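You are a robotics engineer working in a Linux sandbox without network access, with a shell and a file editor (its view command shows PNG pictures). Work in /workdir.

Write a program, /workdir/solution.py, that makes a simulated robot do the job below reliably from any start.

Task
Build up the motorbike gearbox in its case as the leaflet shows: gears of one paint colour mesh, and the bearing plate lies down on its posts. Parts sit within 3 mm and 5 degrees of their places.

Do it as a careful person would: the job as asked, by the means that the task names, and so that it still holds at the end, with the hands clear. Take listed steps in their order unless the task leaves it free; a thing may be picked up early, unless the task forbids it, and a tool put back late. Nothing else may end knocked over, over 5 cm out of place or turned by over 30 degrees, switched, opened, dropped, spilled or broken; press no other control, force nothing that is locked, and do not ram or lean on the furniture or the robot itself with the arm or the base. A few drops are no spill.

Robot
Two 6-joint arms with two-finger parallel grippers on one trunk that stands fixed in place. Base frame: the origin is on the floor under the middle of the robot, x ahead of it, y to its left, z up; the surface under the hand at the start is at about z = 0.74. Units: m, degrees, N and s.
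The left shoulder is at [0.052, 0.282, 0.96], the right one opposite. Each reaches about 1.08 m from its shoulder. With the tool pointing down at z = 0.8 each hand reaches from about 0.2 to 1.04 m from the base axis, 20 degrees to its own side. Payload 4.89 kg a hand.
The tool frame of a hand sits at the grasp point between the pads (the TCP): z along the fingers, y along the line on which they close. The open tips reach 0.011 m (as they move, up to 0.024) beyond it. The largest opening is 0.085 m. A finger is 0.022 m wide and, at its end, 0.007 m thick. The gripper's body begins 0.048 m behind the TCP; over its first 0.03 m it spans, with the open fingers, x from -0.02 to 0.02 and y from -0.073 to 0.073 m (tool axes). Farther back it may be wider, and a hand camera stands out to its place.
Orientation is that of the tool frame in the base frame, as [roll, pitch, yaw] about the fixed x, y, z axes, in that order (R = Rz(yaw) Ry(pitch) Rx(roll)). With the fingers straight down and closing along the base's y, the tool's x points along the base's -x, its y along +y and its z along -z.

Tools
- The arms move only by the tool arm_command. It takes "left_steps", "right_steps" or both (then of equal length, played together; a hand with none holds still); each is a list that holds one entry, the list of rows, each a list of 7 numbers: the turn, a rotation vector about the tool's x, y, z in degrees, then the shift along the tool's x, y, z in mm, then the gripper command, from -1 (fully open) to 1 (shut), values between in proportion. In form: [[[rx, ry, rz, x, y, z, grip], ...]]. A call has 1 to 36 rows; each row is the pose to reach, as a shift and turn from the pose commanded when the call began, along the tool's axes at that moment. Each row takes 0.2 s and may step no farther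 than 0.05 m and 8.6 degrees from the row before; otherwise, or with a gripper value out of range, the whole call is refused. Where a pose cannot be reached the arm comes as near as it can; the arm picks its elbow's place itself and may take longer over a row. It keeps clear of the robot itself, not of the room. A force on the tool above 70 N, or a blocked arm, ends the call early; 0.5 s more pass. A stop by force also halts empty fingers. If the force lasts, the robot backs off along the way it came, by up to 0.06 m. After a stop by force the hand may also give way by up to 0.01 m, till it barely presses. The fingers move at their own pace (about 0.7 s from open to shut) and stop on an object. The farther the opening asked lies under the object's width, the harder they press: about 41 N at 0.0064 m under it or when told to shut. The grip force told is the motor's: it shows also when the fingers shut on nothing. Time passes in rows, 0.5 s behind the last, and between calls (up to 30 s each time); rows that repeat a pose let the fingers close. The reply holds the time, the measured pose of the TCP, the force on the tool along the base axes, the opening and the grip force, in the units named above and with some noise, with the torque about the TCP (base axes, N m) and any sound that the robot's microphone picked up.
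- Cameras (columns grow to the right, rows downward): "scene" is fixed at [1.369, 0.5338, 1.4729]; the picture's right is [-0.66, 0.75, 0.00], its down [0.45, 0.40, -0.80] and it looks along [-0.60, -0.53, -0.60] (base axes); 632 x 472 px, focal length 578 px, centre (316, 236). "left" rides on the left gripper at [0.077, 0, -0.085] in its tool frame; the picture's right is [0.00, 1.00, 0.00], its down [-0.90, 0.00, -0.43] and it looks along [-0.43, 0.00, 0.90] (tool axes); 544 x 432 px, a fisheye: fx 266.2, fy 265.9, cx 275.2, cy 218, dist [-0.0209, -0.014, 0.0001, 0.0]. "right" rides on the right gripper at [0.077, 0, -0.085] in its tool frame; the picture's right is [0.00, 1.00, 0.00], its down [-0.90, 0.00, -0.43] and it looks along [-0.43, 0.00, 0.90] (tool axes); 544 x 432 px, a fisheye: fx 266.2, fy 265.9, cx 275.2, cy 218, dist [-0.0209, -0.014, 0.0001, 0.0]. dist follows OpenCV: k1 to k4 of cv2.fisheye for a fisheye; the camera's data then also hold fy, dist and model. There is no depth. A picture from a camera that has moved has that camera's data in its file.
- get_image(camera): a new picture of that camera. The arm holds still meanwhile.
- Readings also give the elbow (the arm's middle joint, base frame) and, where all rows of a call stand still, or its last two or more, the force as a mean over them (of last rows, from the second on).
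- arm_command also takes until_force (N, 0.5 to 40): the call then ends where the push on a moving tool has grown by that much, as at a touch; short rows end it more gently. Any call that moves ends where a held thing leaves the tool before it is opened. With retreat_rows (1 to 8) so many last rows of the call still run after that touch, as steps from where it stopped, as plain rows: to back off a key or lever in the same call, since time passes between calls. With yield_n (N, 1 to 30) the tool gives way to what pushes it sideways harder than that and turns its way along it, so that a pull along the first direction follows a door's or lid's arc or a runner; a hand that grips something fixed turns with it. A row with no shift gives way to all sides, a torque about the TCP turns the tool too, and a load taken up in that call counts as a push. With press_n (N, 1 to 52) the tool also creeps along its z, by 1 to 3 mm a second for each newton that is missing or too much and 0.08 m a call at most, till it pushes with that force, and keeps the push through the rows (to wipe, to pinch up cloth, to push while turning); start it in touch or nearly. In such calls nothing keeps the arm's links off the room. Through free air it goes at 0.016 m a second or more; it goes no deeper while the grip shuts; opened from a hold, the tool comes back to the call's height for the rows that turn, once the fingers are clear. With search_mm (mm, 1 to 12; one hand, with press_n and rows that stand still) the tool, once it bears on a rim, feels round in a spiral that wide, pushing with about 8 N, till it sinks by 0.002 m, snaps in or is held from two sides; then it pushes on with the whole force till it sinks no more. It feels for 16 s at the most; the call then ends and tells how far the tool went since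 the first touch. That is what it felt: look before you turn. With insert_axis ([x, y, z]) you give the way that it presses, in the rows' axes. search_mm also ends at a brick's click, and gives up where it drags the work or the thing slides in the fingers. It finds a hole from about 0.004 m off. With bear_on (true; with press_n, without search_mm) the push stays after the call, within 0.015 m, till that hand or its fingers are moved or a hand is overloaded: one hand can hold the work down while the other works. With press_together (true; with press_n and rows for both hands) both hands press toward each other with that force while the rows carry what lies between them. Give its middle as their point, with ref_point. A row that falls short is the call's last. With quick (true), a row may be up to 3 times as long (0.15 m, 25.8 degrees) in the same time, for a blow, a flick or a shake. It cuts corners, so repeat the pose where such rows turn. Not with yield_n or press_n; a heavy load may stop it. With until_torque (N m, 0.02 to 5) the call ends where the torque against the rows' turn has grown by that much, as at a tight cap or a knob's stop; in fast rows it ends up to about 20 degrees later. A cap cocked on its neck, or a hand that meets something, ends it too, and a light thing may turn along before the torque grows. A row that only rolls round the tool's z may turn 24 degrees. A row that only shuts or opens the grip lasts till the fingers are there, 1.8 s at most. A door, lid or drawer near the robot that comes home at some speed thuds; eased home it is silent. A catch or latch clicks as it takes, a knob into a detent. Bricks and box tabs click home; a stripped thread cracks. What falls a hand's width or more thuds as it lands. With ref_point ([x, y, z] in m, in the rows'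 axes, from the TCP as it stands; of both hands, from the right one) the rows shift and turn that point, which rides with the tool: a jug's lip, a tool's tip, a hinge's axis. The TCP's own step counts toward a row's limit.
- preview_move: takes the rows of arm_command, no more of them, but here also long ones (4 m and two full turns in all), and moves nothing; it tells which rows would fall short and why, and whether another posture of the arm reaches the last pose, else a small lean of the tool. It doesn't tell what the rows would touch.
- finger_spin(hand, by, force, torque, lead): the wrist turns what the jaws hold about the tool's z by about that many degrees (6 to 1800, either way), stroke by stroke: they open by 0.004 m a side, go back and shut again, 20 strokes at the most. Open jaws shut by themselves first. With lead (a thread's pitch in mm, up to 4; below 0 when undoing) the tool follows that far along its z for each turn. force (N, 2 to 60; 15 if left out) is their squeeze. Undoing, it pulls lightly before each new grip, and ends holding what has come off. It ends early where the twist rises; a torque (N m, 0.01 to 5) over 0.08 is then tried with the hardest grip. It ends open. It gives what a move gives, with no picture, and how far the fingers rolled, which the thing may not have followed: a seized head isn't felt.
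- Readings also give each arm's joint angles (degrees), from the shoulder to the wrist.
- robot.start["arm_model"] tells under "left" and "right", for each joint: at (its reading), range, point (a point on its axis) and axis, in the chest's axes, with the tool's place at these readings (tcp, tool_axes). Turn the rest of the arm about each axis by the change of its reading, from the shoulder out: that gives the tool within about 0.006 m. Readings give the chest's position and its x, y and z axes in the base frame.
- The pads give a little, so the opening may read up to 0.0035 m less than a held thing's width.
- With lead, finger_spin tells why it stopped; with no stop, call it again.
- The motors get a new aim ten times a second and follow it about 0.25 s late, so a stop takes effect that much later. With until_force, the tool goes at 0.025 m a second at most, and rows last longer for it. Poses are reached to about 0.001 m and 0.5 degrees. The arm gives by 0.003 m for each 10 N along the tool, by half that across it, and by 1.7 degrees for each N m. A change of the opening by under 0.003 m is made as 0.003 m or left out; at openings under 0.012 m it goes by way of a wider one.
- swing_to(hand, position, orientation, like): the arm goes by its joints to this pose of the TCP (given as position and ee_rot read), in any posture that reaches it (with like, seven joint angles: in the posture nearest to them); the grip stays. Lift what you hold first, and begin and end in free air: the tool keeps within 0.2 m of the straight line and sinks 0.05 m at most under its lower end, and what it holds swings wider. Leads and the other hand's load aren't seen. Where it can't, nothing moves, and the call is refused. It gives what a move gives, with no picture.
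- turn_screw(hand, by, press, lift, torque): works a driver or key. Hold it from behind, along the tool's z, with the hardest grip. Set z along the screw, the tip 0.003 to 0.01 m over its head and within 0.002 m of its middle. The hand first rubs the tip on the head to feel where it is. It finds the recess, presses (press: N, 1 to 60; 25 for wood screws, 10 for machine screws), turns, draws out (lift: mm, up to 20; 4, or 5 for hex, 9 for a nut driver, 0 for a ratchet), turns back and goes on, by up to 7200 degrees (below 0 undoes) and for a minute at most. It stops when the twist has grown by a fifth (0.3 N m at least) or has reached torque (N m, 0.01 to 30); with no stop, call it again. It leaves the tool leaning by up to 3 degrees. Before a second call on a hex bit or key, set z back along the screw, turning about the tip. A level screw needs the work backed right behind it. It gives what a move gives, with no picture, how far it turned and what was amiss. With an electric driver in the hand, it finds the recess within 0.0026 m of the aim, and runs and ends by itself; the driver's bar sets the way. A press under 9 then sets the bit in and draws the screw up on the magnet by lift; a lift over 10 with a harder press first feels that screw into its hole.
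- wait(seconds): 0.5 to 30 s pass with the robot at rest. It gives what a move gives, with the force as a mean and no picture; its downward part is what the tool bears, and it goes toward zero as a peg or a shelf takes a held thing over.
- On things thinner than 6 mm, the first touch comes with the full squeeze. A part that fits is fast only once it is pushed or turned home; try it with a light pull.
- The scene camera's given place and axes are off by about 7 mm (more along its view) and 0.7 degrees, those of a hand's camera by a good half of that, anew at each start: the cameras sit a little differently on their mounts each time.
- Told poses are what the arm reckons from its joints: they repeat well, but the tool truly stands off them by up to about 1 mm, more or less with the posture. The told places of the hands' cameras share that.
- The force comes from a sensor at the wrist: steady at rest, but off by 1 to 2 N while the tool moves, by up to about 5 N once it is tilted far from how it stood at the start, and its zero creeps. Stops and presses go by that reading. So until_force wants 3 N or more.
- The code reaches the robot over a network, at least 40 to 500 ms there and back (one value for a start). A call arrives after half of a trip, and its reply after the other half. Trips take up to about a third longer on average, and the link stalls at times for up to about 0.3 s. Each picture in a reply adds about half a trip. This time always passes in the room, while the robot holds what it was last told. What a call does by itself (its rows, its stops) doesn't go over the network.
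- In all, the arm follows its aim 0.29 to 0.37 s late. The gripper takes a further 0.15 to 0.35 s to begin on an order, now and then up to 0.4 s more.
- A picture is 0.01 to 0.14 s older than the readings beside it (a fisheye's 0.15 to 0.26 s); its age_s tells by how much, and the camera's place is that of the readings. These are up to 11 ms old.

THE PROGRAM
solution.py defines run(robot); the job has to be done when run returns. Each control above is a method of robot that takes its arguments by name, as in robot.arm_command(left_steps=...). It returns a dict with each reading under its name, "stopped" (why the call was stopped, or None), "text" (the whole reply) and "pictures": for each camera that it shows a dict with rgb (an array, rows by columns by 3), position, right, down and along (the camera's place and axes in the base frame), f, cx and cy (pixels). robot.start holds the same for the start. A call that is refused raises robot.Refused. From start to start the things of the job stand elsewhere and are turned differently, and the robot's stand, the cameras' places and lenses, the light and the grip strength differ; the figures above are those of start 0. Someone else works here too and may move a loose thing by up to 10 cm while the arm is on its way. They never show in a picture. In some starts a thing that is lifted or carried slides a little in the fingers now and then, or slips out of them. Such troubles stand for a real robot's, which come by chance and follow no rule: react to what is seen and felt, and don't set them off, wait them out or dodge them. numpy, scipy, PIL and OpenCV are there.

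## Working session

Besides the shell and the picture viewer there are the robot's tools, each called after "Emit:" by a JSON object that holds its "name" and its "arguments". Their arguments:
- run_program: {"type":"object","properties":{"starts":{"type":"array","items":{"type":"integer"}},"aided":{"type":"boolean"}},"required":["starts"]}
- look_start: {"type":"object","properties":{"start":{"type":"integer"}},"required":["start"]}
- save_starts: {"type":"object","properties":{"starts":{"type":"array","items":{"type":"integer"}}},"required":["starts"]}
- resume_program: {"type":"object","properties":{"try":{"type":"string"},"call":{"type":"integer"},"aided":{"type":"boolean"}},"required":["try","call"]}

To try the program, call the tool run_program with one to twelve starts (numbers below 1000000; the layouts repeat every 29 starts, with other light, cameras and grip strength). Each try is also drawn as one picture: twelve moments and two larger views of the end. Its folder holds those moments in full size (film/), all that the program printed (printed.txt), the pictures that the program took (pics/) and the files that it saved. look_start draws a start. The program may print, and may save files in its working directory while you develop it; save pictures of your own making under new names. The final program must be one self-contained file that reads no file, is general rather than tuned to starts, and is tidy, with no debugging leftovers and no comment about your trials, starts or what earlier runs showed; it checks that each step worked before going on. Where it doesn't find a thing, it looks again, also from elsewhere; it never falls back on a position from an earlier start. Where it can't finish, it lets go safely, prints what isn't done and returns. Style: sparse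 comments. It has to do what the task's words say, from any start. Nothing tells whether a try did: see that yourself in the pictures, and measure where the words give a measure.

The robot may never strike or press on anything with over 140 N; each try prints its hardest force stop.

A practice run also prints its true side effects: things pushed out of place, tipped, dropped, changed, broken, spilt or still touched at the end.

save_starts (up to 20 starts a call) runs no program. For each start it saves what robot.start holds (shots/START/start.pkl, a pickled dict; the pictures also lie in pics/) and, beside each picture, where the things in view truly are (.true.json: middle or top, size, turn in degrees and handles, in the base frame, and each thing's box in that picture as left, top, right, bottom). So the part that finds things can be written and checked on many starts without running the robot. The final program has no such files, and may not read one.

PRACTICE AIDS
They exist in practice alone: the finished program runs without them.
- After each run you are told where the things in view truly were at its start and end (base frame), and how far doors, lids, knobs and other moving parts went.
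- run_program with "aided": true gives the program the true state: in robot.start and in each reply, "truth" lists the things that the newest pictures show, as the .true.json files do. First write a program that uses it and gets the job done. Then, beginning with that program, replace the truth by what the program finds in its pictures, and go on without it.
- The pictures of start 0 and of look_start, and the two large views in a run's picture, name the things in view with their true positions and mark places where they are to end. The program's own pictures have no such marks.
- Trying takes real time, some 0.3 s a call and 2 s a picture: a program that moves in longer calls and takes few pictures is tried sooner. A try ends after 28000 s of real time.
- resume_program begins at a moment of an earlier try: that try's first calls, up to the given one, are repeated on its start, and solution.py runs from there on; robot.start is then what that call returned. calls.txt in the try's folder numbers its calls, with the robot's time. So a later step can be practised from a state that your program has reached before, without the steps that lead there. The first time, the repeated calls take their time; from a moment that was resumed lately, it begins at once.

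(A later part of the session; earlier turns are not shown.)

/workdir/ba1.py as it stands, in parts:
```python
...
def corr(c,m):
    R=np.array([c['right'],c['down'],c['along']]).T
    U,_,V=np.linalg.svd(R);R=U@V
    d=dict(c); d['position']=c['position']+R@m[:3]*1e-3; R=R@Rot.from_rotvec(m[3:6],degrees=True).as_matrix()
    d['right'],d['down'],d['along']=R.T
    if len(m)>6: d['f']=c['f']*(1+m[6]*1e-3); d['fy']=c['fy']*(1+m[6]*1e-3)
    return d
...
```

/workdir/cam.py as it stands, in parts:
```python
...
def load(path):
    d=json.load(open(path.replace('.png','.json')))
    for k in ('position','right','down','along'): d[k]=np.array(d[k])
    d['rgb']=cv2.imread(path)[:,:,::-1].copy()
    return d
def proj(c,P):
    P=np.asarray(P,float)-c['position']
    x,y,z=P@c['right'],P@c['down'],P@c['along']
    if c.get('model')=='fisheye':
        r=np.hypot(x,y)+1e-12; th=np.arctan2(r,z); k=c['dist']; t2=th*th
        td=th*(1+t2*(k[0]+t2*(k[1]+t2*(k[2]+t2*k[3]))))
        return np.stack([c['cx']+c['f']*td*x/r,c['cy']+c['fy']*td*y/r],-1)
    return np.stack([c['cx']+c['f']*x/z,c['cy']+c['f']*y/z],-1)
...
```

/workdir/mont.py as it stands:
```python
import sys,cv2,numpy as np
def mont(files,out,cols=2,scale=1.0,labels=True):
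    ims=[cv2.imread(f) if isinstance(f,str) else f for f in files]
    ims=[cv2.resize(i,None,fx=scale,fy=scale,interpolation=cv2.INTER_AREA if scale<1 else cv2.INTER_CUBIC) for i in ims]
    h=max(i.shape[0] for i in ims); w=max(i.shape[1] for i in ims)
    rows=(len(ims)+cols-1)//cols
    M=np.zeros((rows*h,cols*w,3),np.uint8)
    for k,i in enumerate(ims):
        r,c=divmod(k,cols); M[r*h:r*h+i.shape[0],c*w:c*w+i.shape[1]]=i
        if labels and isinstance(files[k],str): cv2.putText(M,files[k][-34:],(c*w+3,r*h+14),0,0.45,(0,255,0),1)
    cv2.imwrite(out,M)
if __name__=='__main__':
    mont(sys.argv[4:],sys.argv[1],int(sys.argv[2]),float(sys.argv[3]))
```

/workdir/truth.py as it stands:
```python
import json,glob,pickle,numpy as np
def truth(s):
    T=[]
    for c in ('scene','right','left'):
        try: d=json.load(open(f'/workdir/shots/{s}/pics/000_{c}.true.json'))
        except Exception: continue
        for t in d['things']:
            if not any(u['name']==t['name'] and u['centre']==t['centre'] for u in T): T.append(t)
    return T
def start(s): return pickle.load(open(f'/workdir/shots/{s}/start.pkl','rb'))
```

View /workdir/v/a.png

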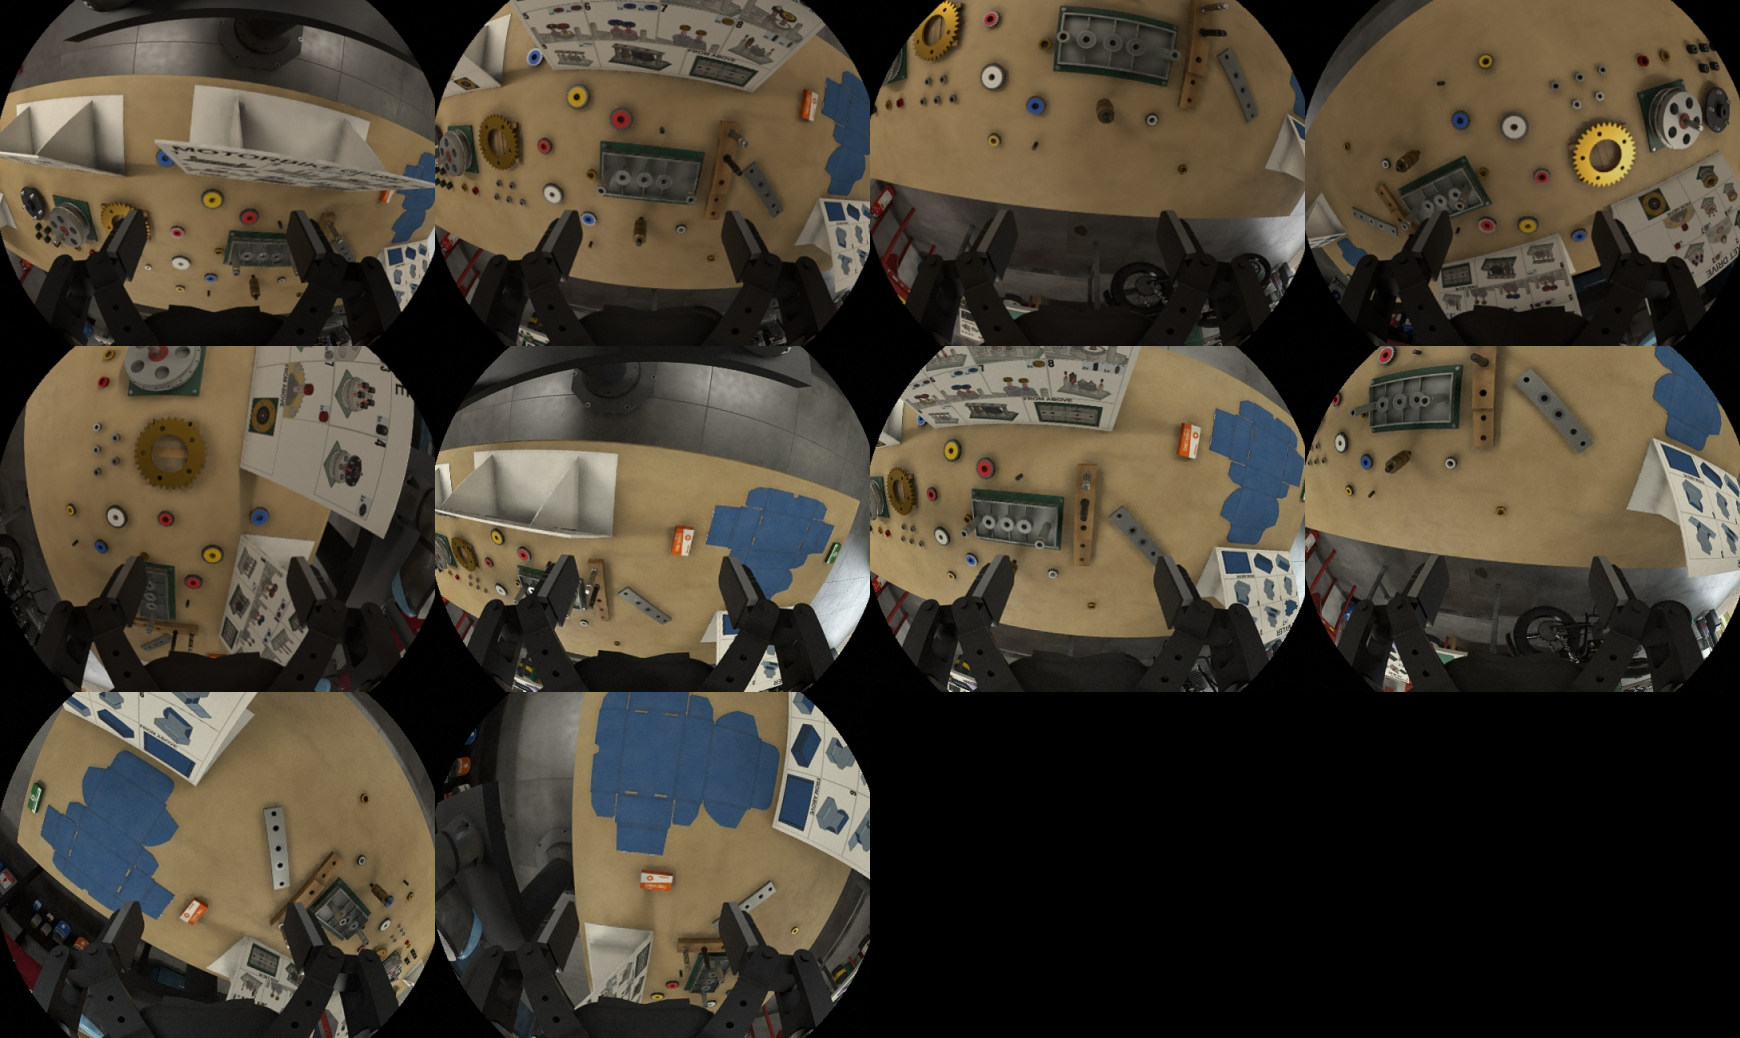

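Emit:
{"name": "run_program", "arguments": {"starts": [0,5,8,11,18,21,28,9], "aided": true}}

```text
start 0: the program ran to its end; ended at 58 s after 26 calls; force stops 0; side effects: none; picture: runs/010_start0/film.png
truly, at the start (base frame, m): input shaft middle [0.61, 0.133, 0.795], turned 82.0 degrees; output shaft middle [0.664, 0.125, 0.795], turned 82.0 degrees; selector drum middle [0.921, 0.174, 0.789], turned -124.0 degrees; first input gear middle [0.545, -0.251, 0.746], turned -178.0 degrees; first output gear middle [0.925, -0.139, 0.746], turned 167.0 degrees; second input gear middle [0.697, -0.306, 0.746], turned 141.0 degrees; second output gear middle [0.588, -0.018, 0.746], turned -135.0 degrees; third input gear middle [0.476, -0.354, 0.746], turned -78.0 degrees; third output gear middle [0.58, -0.141, 0.746], turned 57.0 degrees; fourth input gear middle [0.879, 0.021, 0.746], turned 153.0 degrees; fourth output gear middle [0.754, -0.227, 0.746], turned 151.0 degrees; thrust collar middle [0.777, -0.027, 0.745], turned -24.0 degrees; case dowel middle [0.865, -0.056, 0.753], turned 180.0 degrees; thrust collar middle [0.802, -0.088, 0.745], turned -178.0 degrees; case dowel middle [0.784, -0.143, 0.753], turned -119.0 degrees; bearing plate middle [0.782, 0.272, 0.745], turned 20.0 degrees
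truly, at the end (base frame, m): input shaft middle [0.61, 0.133, 0.795], turned 82.0 degrees; output shaft middle [0.664, 0.125, 0.795], turned 82.0 degrees; selector drum middle [0.921, 0.174, 0.789], turned -124.0 degrees; first input gear middle [0.545, -0.251, 0.746], turned -178.0 degrees; first output gear middle [0.925, -0.139, 0.746], turned 167.0 degrees; second input gear middle [0.697, -0.306, 0.746], turned 141.0 degrees; second output gear middle [0.588, -0.018, 0.746], turned -135.0 degrees; third input gear middle [0.476, -0.354, 0.746], turned -78.0 degrees; third output gear middle [0.58, -0.141, 0.746], turned 57.0 degrees; fourth input gear middle [0.879, 0.021, 0.746], turned 153.0 degrees; fourth output gear middle [0.754, -0.227, 0.746], turned 151.0 degrees; thrust collar middle [0.777, -0.027, 0.745], turned -24.0 degrees; case dowel middle [0.865, -0.056, 0.753], turned 180.0 degrees; thrust collar middle [0.802, -0.088, 0.745], turned -178.0 degrees; case dowel middle [0.784, -0.143, 0.753], turned -119.0 degrees; bearing plate middle [0.782, 0.272, 0.745], turned 20.0 degrees

start 5: the program ran to its end; ended at 44 s after 26 calls; force stops 0; side effects: none; picture: runs/010_start5/film.png
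truly, at the start (base frame, m): input shaft middle [0.718, 0.231, 0.795], turned 83.0 degrees; output shaft middle [0.773, 0.224, 0.795], turned 83.0 degrees; selector drum middle [0.623, 0.227, 0.789], turned 144.0 degrees; first input gear middle [0.605, 0.006, 0.746], turned -39.0 degrees; first output gear middle [0.676, -0.123, 0.746], turned 168.0 degrees; second input gear middle [0.918, 0.019, 0.746], turned -72.0 degrees; second output gear middle [0.771, -0.213, 0.746], turned 161.0 degrees; third input gear middle [0.596, -0.251, 0.746], turned -116.0 degrees; third output gear middle [0.994, -0.022, 0.746], turned 101.0 degrees; fourth input gear middle [0.889, -0.082, 0.746], turned -110.0 degrees; fourth output gear middle [1.017, -0.168, 0.746], turned -166.0 degrees; thrust collar middle [0.973, 0.191, 0.745], turned -96.0 degrees; case dowel middle [0.708, -0.038, 0.759], turned -110.0 degrees; thrust collar middle [0.792, -0.09, 0.745], turned -54.0 degrees; case dowel middle [0.713, 0.113, 0.759], turned 63.0 degrees; bearing plate middle [0.927, 0.349, 0.745], turned 172.0 degrees
truly, at the end (base frame, m): input shaft middle [0.718, 0.231, 0.795], turned 83.0 degrees; output shaft middle [0.773, 0.224, 0.795], turned 83.0 degrees; selector drum middle [0.623, 0.227, 0.789], turned 144.0 degrees; first input gear middle [0.605, 0.006, 0.746], turned -39.0 degrees; first output gear middle [0.676, -0.123, 0.746], turned 168.0 degrees; second input gear middle [0.918, 0.019, 0.746], turned -72.0 degrees; second output gear middle [0.771, -0.213, 0.746], turned 161.0 degrees; third input gear middle [0.596, -0.251, 0.746], turned -116.0 degrees; third output gear middle [0.994, -0.022, 0.746], turned 101.0 degrees; fourth input gear middle [0.889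, -0.082, 0.746], turned -110.0 degrees; fourth output gear middle [1.017, -0.168, 0.746], turned -166.0 degrees; thrust collar middle [0.973, 0.191, 0.745], turned -96.0 degrees; case dowel middle [0.708, -0.038, 0.759], turned -110.0 degrees; thrust collar middle [0.792, -0.09, 0.745], turned -54.0 degrees; case dowel middle [0.713, 0.113, 0.759], turned 63.0 degrees; bearing plate middle [0.927, 0.349, 0.745], turned 172.0 degrees

start 8: the program ran to its end; ended at 44 s after 26 calls; force stops 0; side effects: none; picture: runs/010_start8/film.png
truly, at the start (base frame, m): input shaft middle [0.711, -0.181, 0.795], turned -88.0 degrees; output shaft middle [0.656, -0.183, 0.795], turned -88.0 degrees; selector drum middle [0.544, 0.002, 0.755], turned -95.0 degrees; first input gear middle [0.421, 0.021, 0.746], turned 173.0 degrees; first output gear middle [0.359, 0.089, 0.746], turned -99.0 degrees; second input gear middle [0.511, -0.041, 0.746], turned 49.0 degrees; second output gear middle [0.591, 0.257, 0.746], turned 78.0 degrees; third input gear middle [0.896, 0.288, 0.746], turned 50.0 degrees; third output gear middle [0.581, 0.167, 0.746], turned -163.0 degrees; fourth input gear middle [0.737, 0.213, 0.746], turned 6.0 degrees; fourth output gear middle [0.76, -0.098, 0.746], turned 105.0 degrees; thrust collar middle [0.758, 0.127, 0.745], turned -122.0 degrees; case dowel middle [0.681, 0.123, 0.753], turned 67.0 degrees; thrust collar middle [0.764, -0.208, 0.745], turned 33.0 degrees; case dowel middle [0.754, -0.045, 0.753], turned 85.0 degrees; bearing plate middle [0.556, -0.317, 0.745], turned -47.0 degrees
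truly, at the end (base frame, m): input shaft middle [0.711, -0.181, 0.795], turned -88.0 degrees; output shaft middle [0.656, -0.183, 0.795], turned -88.0 degrees; selector drum middle [0.544, 0.002, 0.755], turned -95.0 degrees; first input gear middle [0.421, 0.021, 0.746], turned 173.0 degrees; first output gear middle [0.359, 0.089, 0.746], turned -99.0 degrees; second input gear middle [0.511, -0.041, 0.746], turned 49.0 degrees; second output gear middle [0.591, 0.257, 0.746], turned 78.0 degrees; third input gear middle [0.896, 0.288, 0.746], turned 50.0 degrees; third output gear middle [0.581, 0.167, 0.746], turned -163.0 degrees; fourth input gear middle [0.737, 0.213, 0.746], turned 6.0 degrees; fourth output gear middle [0.76, -0.098, 0.746], turned 105.0 degrees; thrust collar middle [0.758, 0.127, 0.745], turned -122.0 degrees; case dowel middle [0.681, 0.123, 0.753], turned 67.0 degrees; thrust collar middle [0.764, -0.208, 0.745], turned 33.0 degrees; case dowel middle [0.754, -0.045, 0.753], turned 85.0 degrees; bearing plate middle [0.556, -0.317, 0.745], turned -47.0 degrees

start 11: the program ran to its end; ended at 50 s after 26 calls; force stops 0; side effects: none; picture: runs/010_start11/film.png
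truly, at the start (base frame, m): input shaft middle [0.765, 0.102, 0.795], turned 94.0 degrees; output shaft middle [0.82, 0.106, 0.795], turned 94.0 degrees; selector drum middle [0.752, 0.03, 0.795], turned -19.0 degrees; first input gear middle [1.017, -0.197, 0.746], turned 19.0 degrees; first output gear middle [0.906, -0.322, 0.746], turned 154.0 degrees; second input gear middle [0.992, -0.105, 0.746], turned -17.0 degrees; second output gear middle [0.647, -0.397, 0.746], turned -113.0 degrees; third input gear middle [0.742, -0.288, 0.746], turned 28.0 degrees; third output gear middle [1.029, -0.311, 0.746], turned 90.0 degrees; fourth input gear middle [0.697, -0.056, 0.746], turned -132.0 degrees; fourth output gear middle [0.705, -0.216, 0.746], turned 85.0 degrees; thrust collar middle [1.039, -0.043, 0.745], turned -139.0 degrees; case dowel middle [0.873, -0.247, 0.753], turned 49.0 degrees; thrust collar middle [0.846, 0.182, 0.745], turned -108.0 degrees; case dowel middle [0.731, 0.154, 0.753], turned -76.0 degrees; bearing plate middle [0.718, 0.282, 0.745], turned 45.0 degrees
truly, at the end (base frame, m): input shaft middle [0.765, 0.102, 0.795], turned 94.0 degrees; output shaft middle [0.82, 0.106, 0.795], turned 94.0 degrees; selector drum middle [0.752, 0.03, 0.795], turned -19.0 degrees; first input gear middle [1.017, -0.197, 0.746], turned 19.0 degrees; first output gear middle [0.906, -0.322, 0.746], turned 154.0 degrees; second input gear middle [0.992, -0.105, 0.746], turned -17.0 degrees; second output gear middle [0.647, -0.397, 0.746], turned -113.0 degrees; third input gear middle [0.742, -0.288, 0.746], turned 28.0 degrees; third output gear middle [1.029, -0.311, 0.746], turned 90.0 degrees; fourth input gear middle [0.697,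 -0.056, 0.746], turned -132.0 degrees; fourth output gear middle [0.705, -0.216, 0.746], turned 85.0 degrees; thrust collar middle [1.039, -0.043, 0.745], turned -139.0 degrees; case dowel middle [0.873, -0.247, 0.753], turned 49.0 degrees; thrust collar middle [0.846, 0.182, 0.745], turned -108.0 degrees; case dowel middle [0.731, 0.154, 0.753], turned -76.0 degrees; bearing plate middle [0.718, 0.282, 0.745], turned 45.0 degrees
[ True] [  0.55    0.448   1.085 -89.8    -0.2  ] [ -19.    -2.1    0.   100.6   98.4   90.2 -108.8]

start 18: the program ran to its end; ended at 45 s after 26 calls; force stops 0; side effects: none; picture: runs/010_start18/film.png
truly, at the start (base frame, m): input shaft middle [0.693, 0.106, 0.795], turned 87.0 degrees; output shaft middle [0.748, 0.103, 0.795], turned 87.0 degrees; selector drum middle [0.663, -0.009, 0.789], turned 71.0 degrees; first input gear middle [0.904, -0.361, 0.746], turned 3.0 degrees; first output gear middle [0.874, -0.225, 0.746], turned -2.0 degrees; second input gear middle [0.917, 0.009, 0.746], turned 80.0 degrees; second output gear middle [0.667, -0.085, 0.746], turned -50.0 degrees; third input gear middle [0.774, -0.31, 0.746], turned -80.0 degrees; third output gear middle [0.998, -0.052, 0.746], turned 56.0 degrees; fourth input gear middle [0.732, -0.245, 0.746], turned -98.0 degrees; fourth output gear middle [0.953, -0.224, 0.746], turned -106.0 degrees; thrust collar middle [0.881, 0.24, 0.745], turned -2.0 degrees; case dowel middle [0.872, -0.074, 0.745], turned 92.0 degrees; thrust collar middle [0.928, -0.132, 0.745], turned 59.0 degrees; case dowel middle [0.681, -0.169, 0.753], turned -13.0 degrees; bearing plate middle [0.703, 0.274, 0.745], turned 113.0 degrees
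truly, at the end (base frame, m): input shaft middle [0.693, 0.106, 0.795], turned 87.0 degrees; output shaft middle [0.748, 0.103, 0.795], turned 87.0 degrees; selector drum middle [0.663, -0.009, 0.789], turned 71.0 degrees; first input gear middle [0.904, -0.361, 0.746], turned 3.0 degrees; first output gear middle [0.874, -0.225, 0.746], turned -2.0 degrees; second input gear middle [0.917, 0.009, 0.746], turned 80.0 degrees; second output gear middle [0.667, -0.085, 0.746], turned -50.0 degrees; third input gear middle [0.774, -0.31, 0.746], turned -80.0 degrees; third output gear middle [0.998, -0.052, 0.746], turned 56.0 degrees; fourth input gear middle [0.732, -0.245, 0.746], turned -98.0 degrees; fourth output gear middle [0.953, -0.224, 0.746], turned -106.0 degrees; thrust collar middle [0.881, 0.24, 0.745], turned -2.0 degrees; case dowel middle [0.872, -0.074, 0.745], turned 92.0 degrees; thrust collar middle [0.928, -0.132, 0.745], turned 59.0 degrees; case dowel middle [0.681, -0.169, 0.753], turned -13.0 degrees; bearing plate middle [0.703, 0.274, 0.745], turned 113.0 degrees

start 21: the program ran to its end; ended at 48 s after 26 calls; force stops 0; side effects: none; picture: runs/010_start21/film.png
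truly, at the start (base frame, m): input shaft middle [0.746, 0.017, 0.795], turned 86.0 degrees; output shaft middle [0.801, 0.013, 0.795], turned 86.0 degrees; selector drum middle [0.932, -0.155, 0.789], turned -60.0 degrees; first input gear middle [0.912, -0.277, 0.746], turned -90.0 degrees; first output gear middle [0.731, -0.389, 0.746], turned 65.0 degrees; second input gear middle [0.924, -0.42, 0.746], turned 29.0 degrees; second output gear middle [0.591, -0.446, 0.746], turned 54.0 degrees; third input gear middle [0.634, -0.178, 0.746], turned 162.0 degrees; third output gear middle [1.012, -0.33, 0.746], turned 54.0 degrees; fourth input gear middle [0.681, -0.253, 0.746], turned 26.0 degrees; fourth output gear middle [0.878, -0.346, 0.746], turned 170.0 degrees; thrust collar middle [0.766, -0.319, 0.745], turned -119.0 degrees; case dowel middle [0.907, 0.117, 0.753], turned -62.0 degrees; thrust collar middle [0.712, -0.098, 0.745], turned -11.0 degrees; case dowel middle [1.05, -0.031, 0.753], turned -4.0 degrees; bearing plate middle [0.782, 0.204, 0.745], turned 179.0 degrees
truly, at the end (base frame, m): input shaft middle [0.746, 0.017, 0.795], turned 86.0 degrees; output shaft middle [0.801, 0.013, 0.795], turned 86.0 degrees; selector drum middle [0.932, -0.155, 0.789], turned -60.0 degrees; first input gear middle [0.912, -0.277, 0.746], turned -90.0 degrees; first output gear middle [0.731, -0.389, 0.746], turned 65.0 degrees; second input gear middle [0.924, -0.42, 0.746], turned 29.0 degrees; second output gear middle [0.591, -0.446, 0.746], turned 54.0 degrees; third input gear middle [0.634, -0.178, 0.746], turned 162.0 degrees; third output gear middle [1.012, -0.33, 0.746], turned 54.0 degrees; fourth input gear middle [0.681, -0.253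, 0.746], turned 26.0 degrees; fourth output gear middle [0.878, -0.346, 0.746], turned 170.0 degrees; thrust collar middle [0.766, -0.319, 0.745], turned -119.0 degrees; case dowel middle [0.907, 0.117, 0.753], turned -62.0 degrees; thrust collar middle [0.712, -0.098, 0.745], turned -11.0 degrees; case dowel middle [1.05, -0.031, 0.753], turned -4.0 degrees; bearing plate middle [0.782, 0.204, 0.745], turned 179.0 degrees

start 28: the program ran to its end; ended at 45 s after 26 calls; force stops 0; side effects: none; picture: runs/010_start28/film.png
truly, at the start (base frame, m): input shaft middle [0.638, 0.162, 0.795], turned 82.0 degrees; output shaft middle [0.693, 0.155, 0.795], turned 82.0 degrees; selector drum middle [0.835, -0.07, 0.755], turned 86.0 degrees; first input gear middle [0.938, -0.177, 0.746], turned -42.0 degrees; first output gear middle [0.861, -0.179, 0.746], turned 5.0 degrees; second input gear middle [0.775, -0.342, 0.746], turned -111.0 degrees; second output gear middle [0.597, -0.099, 0.746], turned 40.0 degrees; third input gear middle [0.601, -0.003, 0.746], turned 171.0 degrees; third output gear middle [0.705, -0.217, 0.746], turned 71.0 degrees; fourth input gear middle [0.597, -0.214, 0.746], turned 99.0 degrees; fourth output gear middle [0.778, -0.255, 0.746], turned 152.0 degrees; thrust collar middle [0.662, -0.331, 0.745], turned 50.0 degrees; case dowel middle [0.914, -0.117, 0.753], turned 178.0 degrees; thrust collar middle [0.997, 0.069, 0.745], turned -56.0 degrees; case dowel middle [0.571, 0.087, 0.753], turned 142.0 degrees; bearing plate middle [0.843, 0.297, 0.745], turned 142.0 degrees
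truly, at the end (base frame, m): input shaft middle [0.638, 0.162, 0.795], turned 82.0 degrees; output shaft middle [0.693, 0.155, 0.795], turned 82.0 degrees; selector drum middle [0.835, -0.07, 0.755], turned 86.0 degrees; first input gear middle [0.938, -0.177, 0.746], turned -42.0 degrees; first output gear middle [0.861, -0.179, 0.746], turned 5.0 degrees; second input gear middle [0.775, -0.342, 0.746], turned -111.0 degrees; second output gear middle [0.597, -0.099, 0.746], turned 40.0 degrees; third input gear middle [0.601, -0.003, 0.746], turned 171.0 degrees; third output gear middle [0.705, -0.217, 0.746], turned 71.0 degrees; fourth input gear middle [0.597, -0.214, 0.746], turned 99.0 degrees; fourth output gear middle [0.778, -0.255, 0.746], turned 152.0 degrees; thrust collar middle [0.662, -0.331, 0.745], turned 50.0 degrees; case dowel middle [0.914, -0.117, 0.753], turned 178.0 degrees; thrust collar middle [0.997, 0.069, 0.745], turned -56.0 degrees; case dowel middle [0.571, 0.087, 0.753], turned 142.0 degrees; bearing plate middle [0.843, 0.297, 0.745], turned 142.0 degrees
[ True] [  0.55    0.448   1.084 -89.7    -0.   ] [ -19.2   -2.2    0.   101.    98.9   90.  -108.9]

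start 9: the program ran to its end; ended at 49 s after 26 calls; force stops 0; side effects: none; picture: runs/010_start9/film.png
truly, at the start (base frame, m): input shaft middle [0.767, -0.122, 0.795], turned -99.0 degrees; output shaft middle [0.713, -0.113, 0.795], turned -99.0 degrees; selector drum middle [0.609, 0.077, 0.789], turned 139.0 degrees; first input gear middle [0.614, 0.255, 0.746], turned -30.0 degrees; first output gear middle [0.865, 0.281, 0.746], turned 14.0 degrees; second input gear middle [0.519, 0.253, 0.746], turned 135.0 degrees; second output gear middle [0.833, 0.06, 0.746], turned -161.0 degrees; third input gear middle [0.869, 0.157, 0.746], turned -97.0 degrees; third output gear middle [0.716, 0.274, 0.746], turned 105.0 degrees; fourth input gear middle [0.49, 0.144, 0.746], turned -71.0 degrees; fourth output gear middle [0.732, 0.363, 0.746], turned 91.0 degrees; thrust collar middle [0.514, 0.055, 0.745], turned 117.0 degrees; case dowel middle [0.572, 0.125, 0.753], turned -11.0 degrees; thrust collar middle [0.597, 0.017, 0.745], turned 37.0 degrees; case dowel middle [0.811, 0.159, 0.753], turned -76.0 degrees; bearing plate middle [0.651, -0.256, 0.745], turned -168.0 degrees
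truly, at the end (base frame, m): input shaft middle [0.767, -0.122, 0.795], turned -99.0 degrees; output shaft middle [0.713, -0.113, 0.795], turned -99.0 degrees; selector drum middle [0.609, 0.077, 0.789], turned 139.0 degrees; first input gear middle [0.614, 0.255, 0.746], turned -30.0 degrees; first output gear middle [0.865, 0.281, 0.746], turned 14.0 degrees; second input gear middle [0.519, 0.253, 0.746], turned 135.0 degrees; second output gear middle [0.833, 0.06, 0.746], turned -161.0 degrees; third input gear middle [0.869, 0.157, 0.746], turned -97.0 degrees; third output gear middle [0.716, 0.274, 0.746], turned 105.0 degrees; fourth input gear middle [0.49, 0.144, 0.746], turned -71.0 degrees; fourth output gear middle [0.732, 0.363, 0.746], turned 91.0 degrees; thrust collar middle [0.514, 0.055, 0.745], turned 117.0 degrees; case dowel middle [0.572, 0.125, 0.753], turned -11.0 degrees; thrust collar middle [0.597, 0.017, 0.745], turned 37.0 degrees; case dowel middle [0.811, 0.159, 0.753], turned -76.0 degrees; bearing plate middle [0.651, -0.256, 0.745], turned -168.0 degrees
```

```bash
cd /workdir
cat > data.py <<'EOF'
import pickle,glob
SV={int(f.split('start')[1].split('/')[0]):f for f in sorted(glob.glob('/workdir/runs/009_*/log.pkl')+glob.glob('/workdir/runs/010_*/log.pkl'))}
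def survey(s): return pickle.load(open(SV[s],'rb'))
EOF
python3 -c "
from truth import *
for s in range(29):
    for t in truth(s):
        if 'shaft' not in t['name'] and (abs(t['foot_top_z'][0]-.74)>.001 or t['tilt']>1) or ('shaft' in t['name'] and abs(t['foot_top_z'][0]-.746)>.001): print(s,t['name'],t['centre'],t['foot_top_z'],t['tilt'])
from data import *
from cam import *
from mont import mont
o=[]
for s,p in((5,(.71,.05,.76)),(11,(.78,.0,.76))):
    for k in (4,5,9,10):
        c=survey(s)[k][1]; u,v=proj(c,np.array(p)).astype(int); I=cv2.copyMakeBorder(c['rgb'],100,100,100,100,0)[v+20:v+180,u:u+200,::-1]; o.append(I.copy())
mont(o,'v/a.png',4,2)
"
```

```text
4 selector drum [0.891, 0.061, 0.755] [0.737, 0.772] 90
5 case dowel [0.708, -0.038, 0.759] [0.746, 0.772] 0
5 case dowel [0.713, 0.113, 0.759] [0.746, 0.772] 0
8 selector drum [0.544, 0.002, 0.755] [0.734, 0.776] 90
11 selector drum [0.752, 0.03, 0.795] [0.746, 0.844] 0
12 case dowel [0.664, -0.095, 0.759] [0.746, 0.772] 0
13 case dowel [0.706, -0.099, 0.759] [0.746, 0.772] 0
14 selector drum [0.588, -0.156, 0.795] [0.746, 0.844] 0
16 case dowel [0.668, 0.067, 0.759] [0.746, 0.772] 0
18 case dowel [0.872, -0.074, 0.745] [0.738, 0.752] 90
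19 case dowel [0.685, -0.055, 0.759] [0.746, 0.772] 0
26 case dowel [0.751, 0.059, 0.759] [0.746, 0.772] 0
28 selector drum [0.835, -0.07, 0.755] [0.734, 0.776] 90
```

View /workdir/v/a.png

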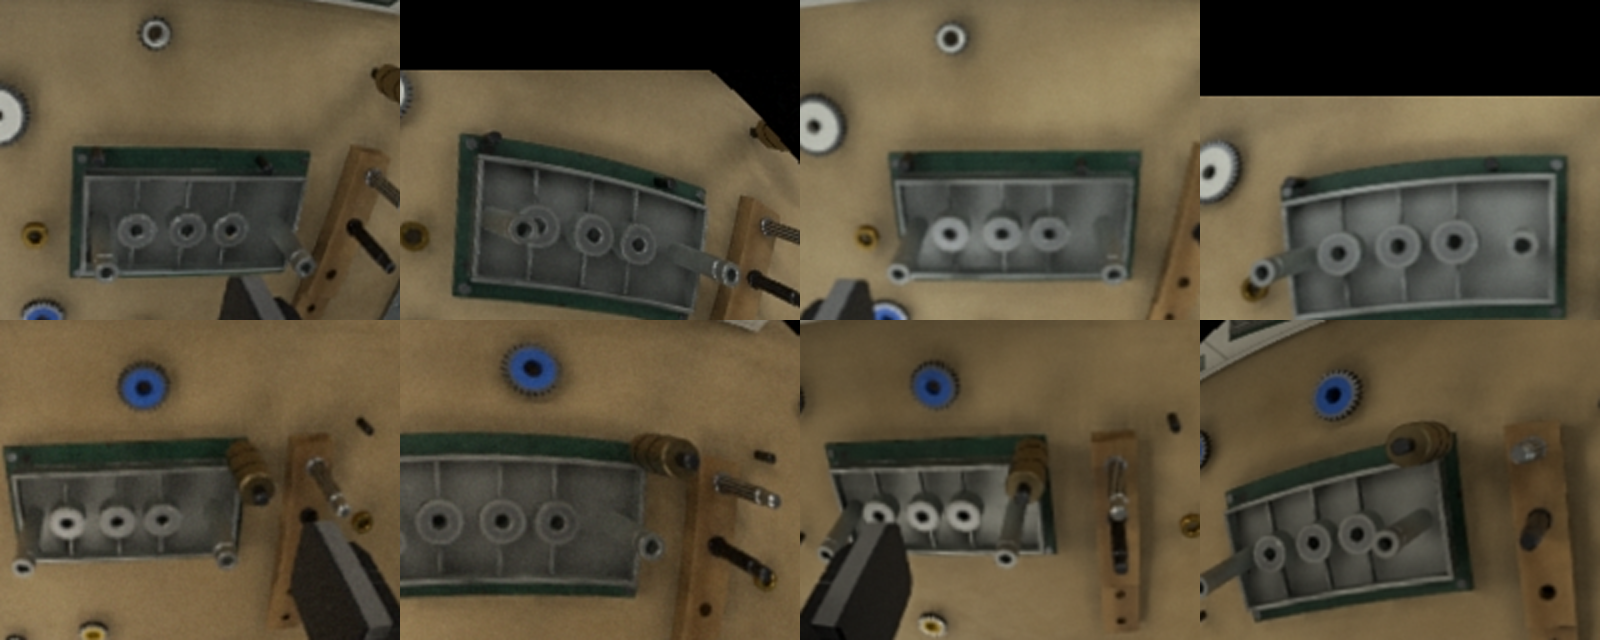

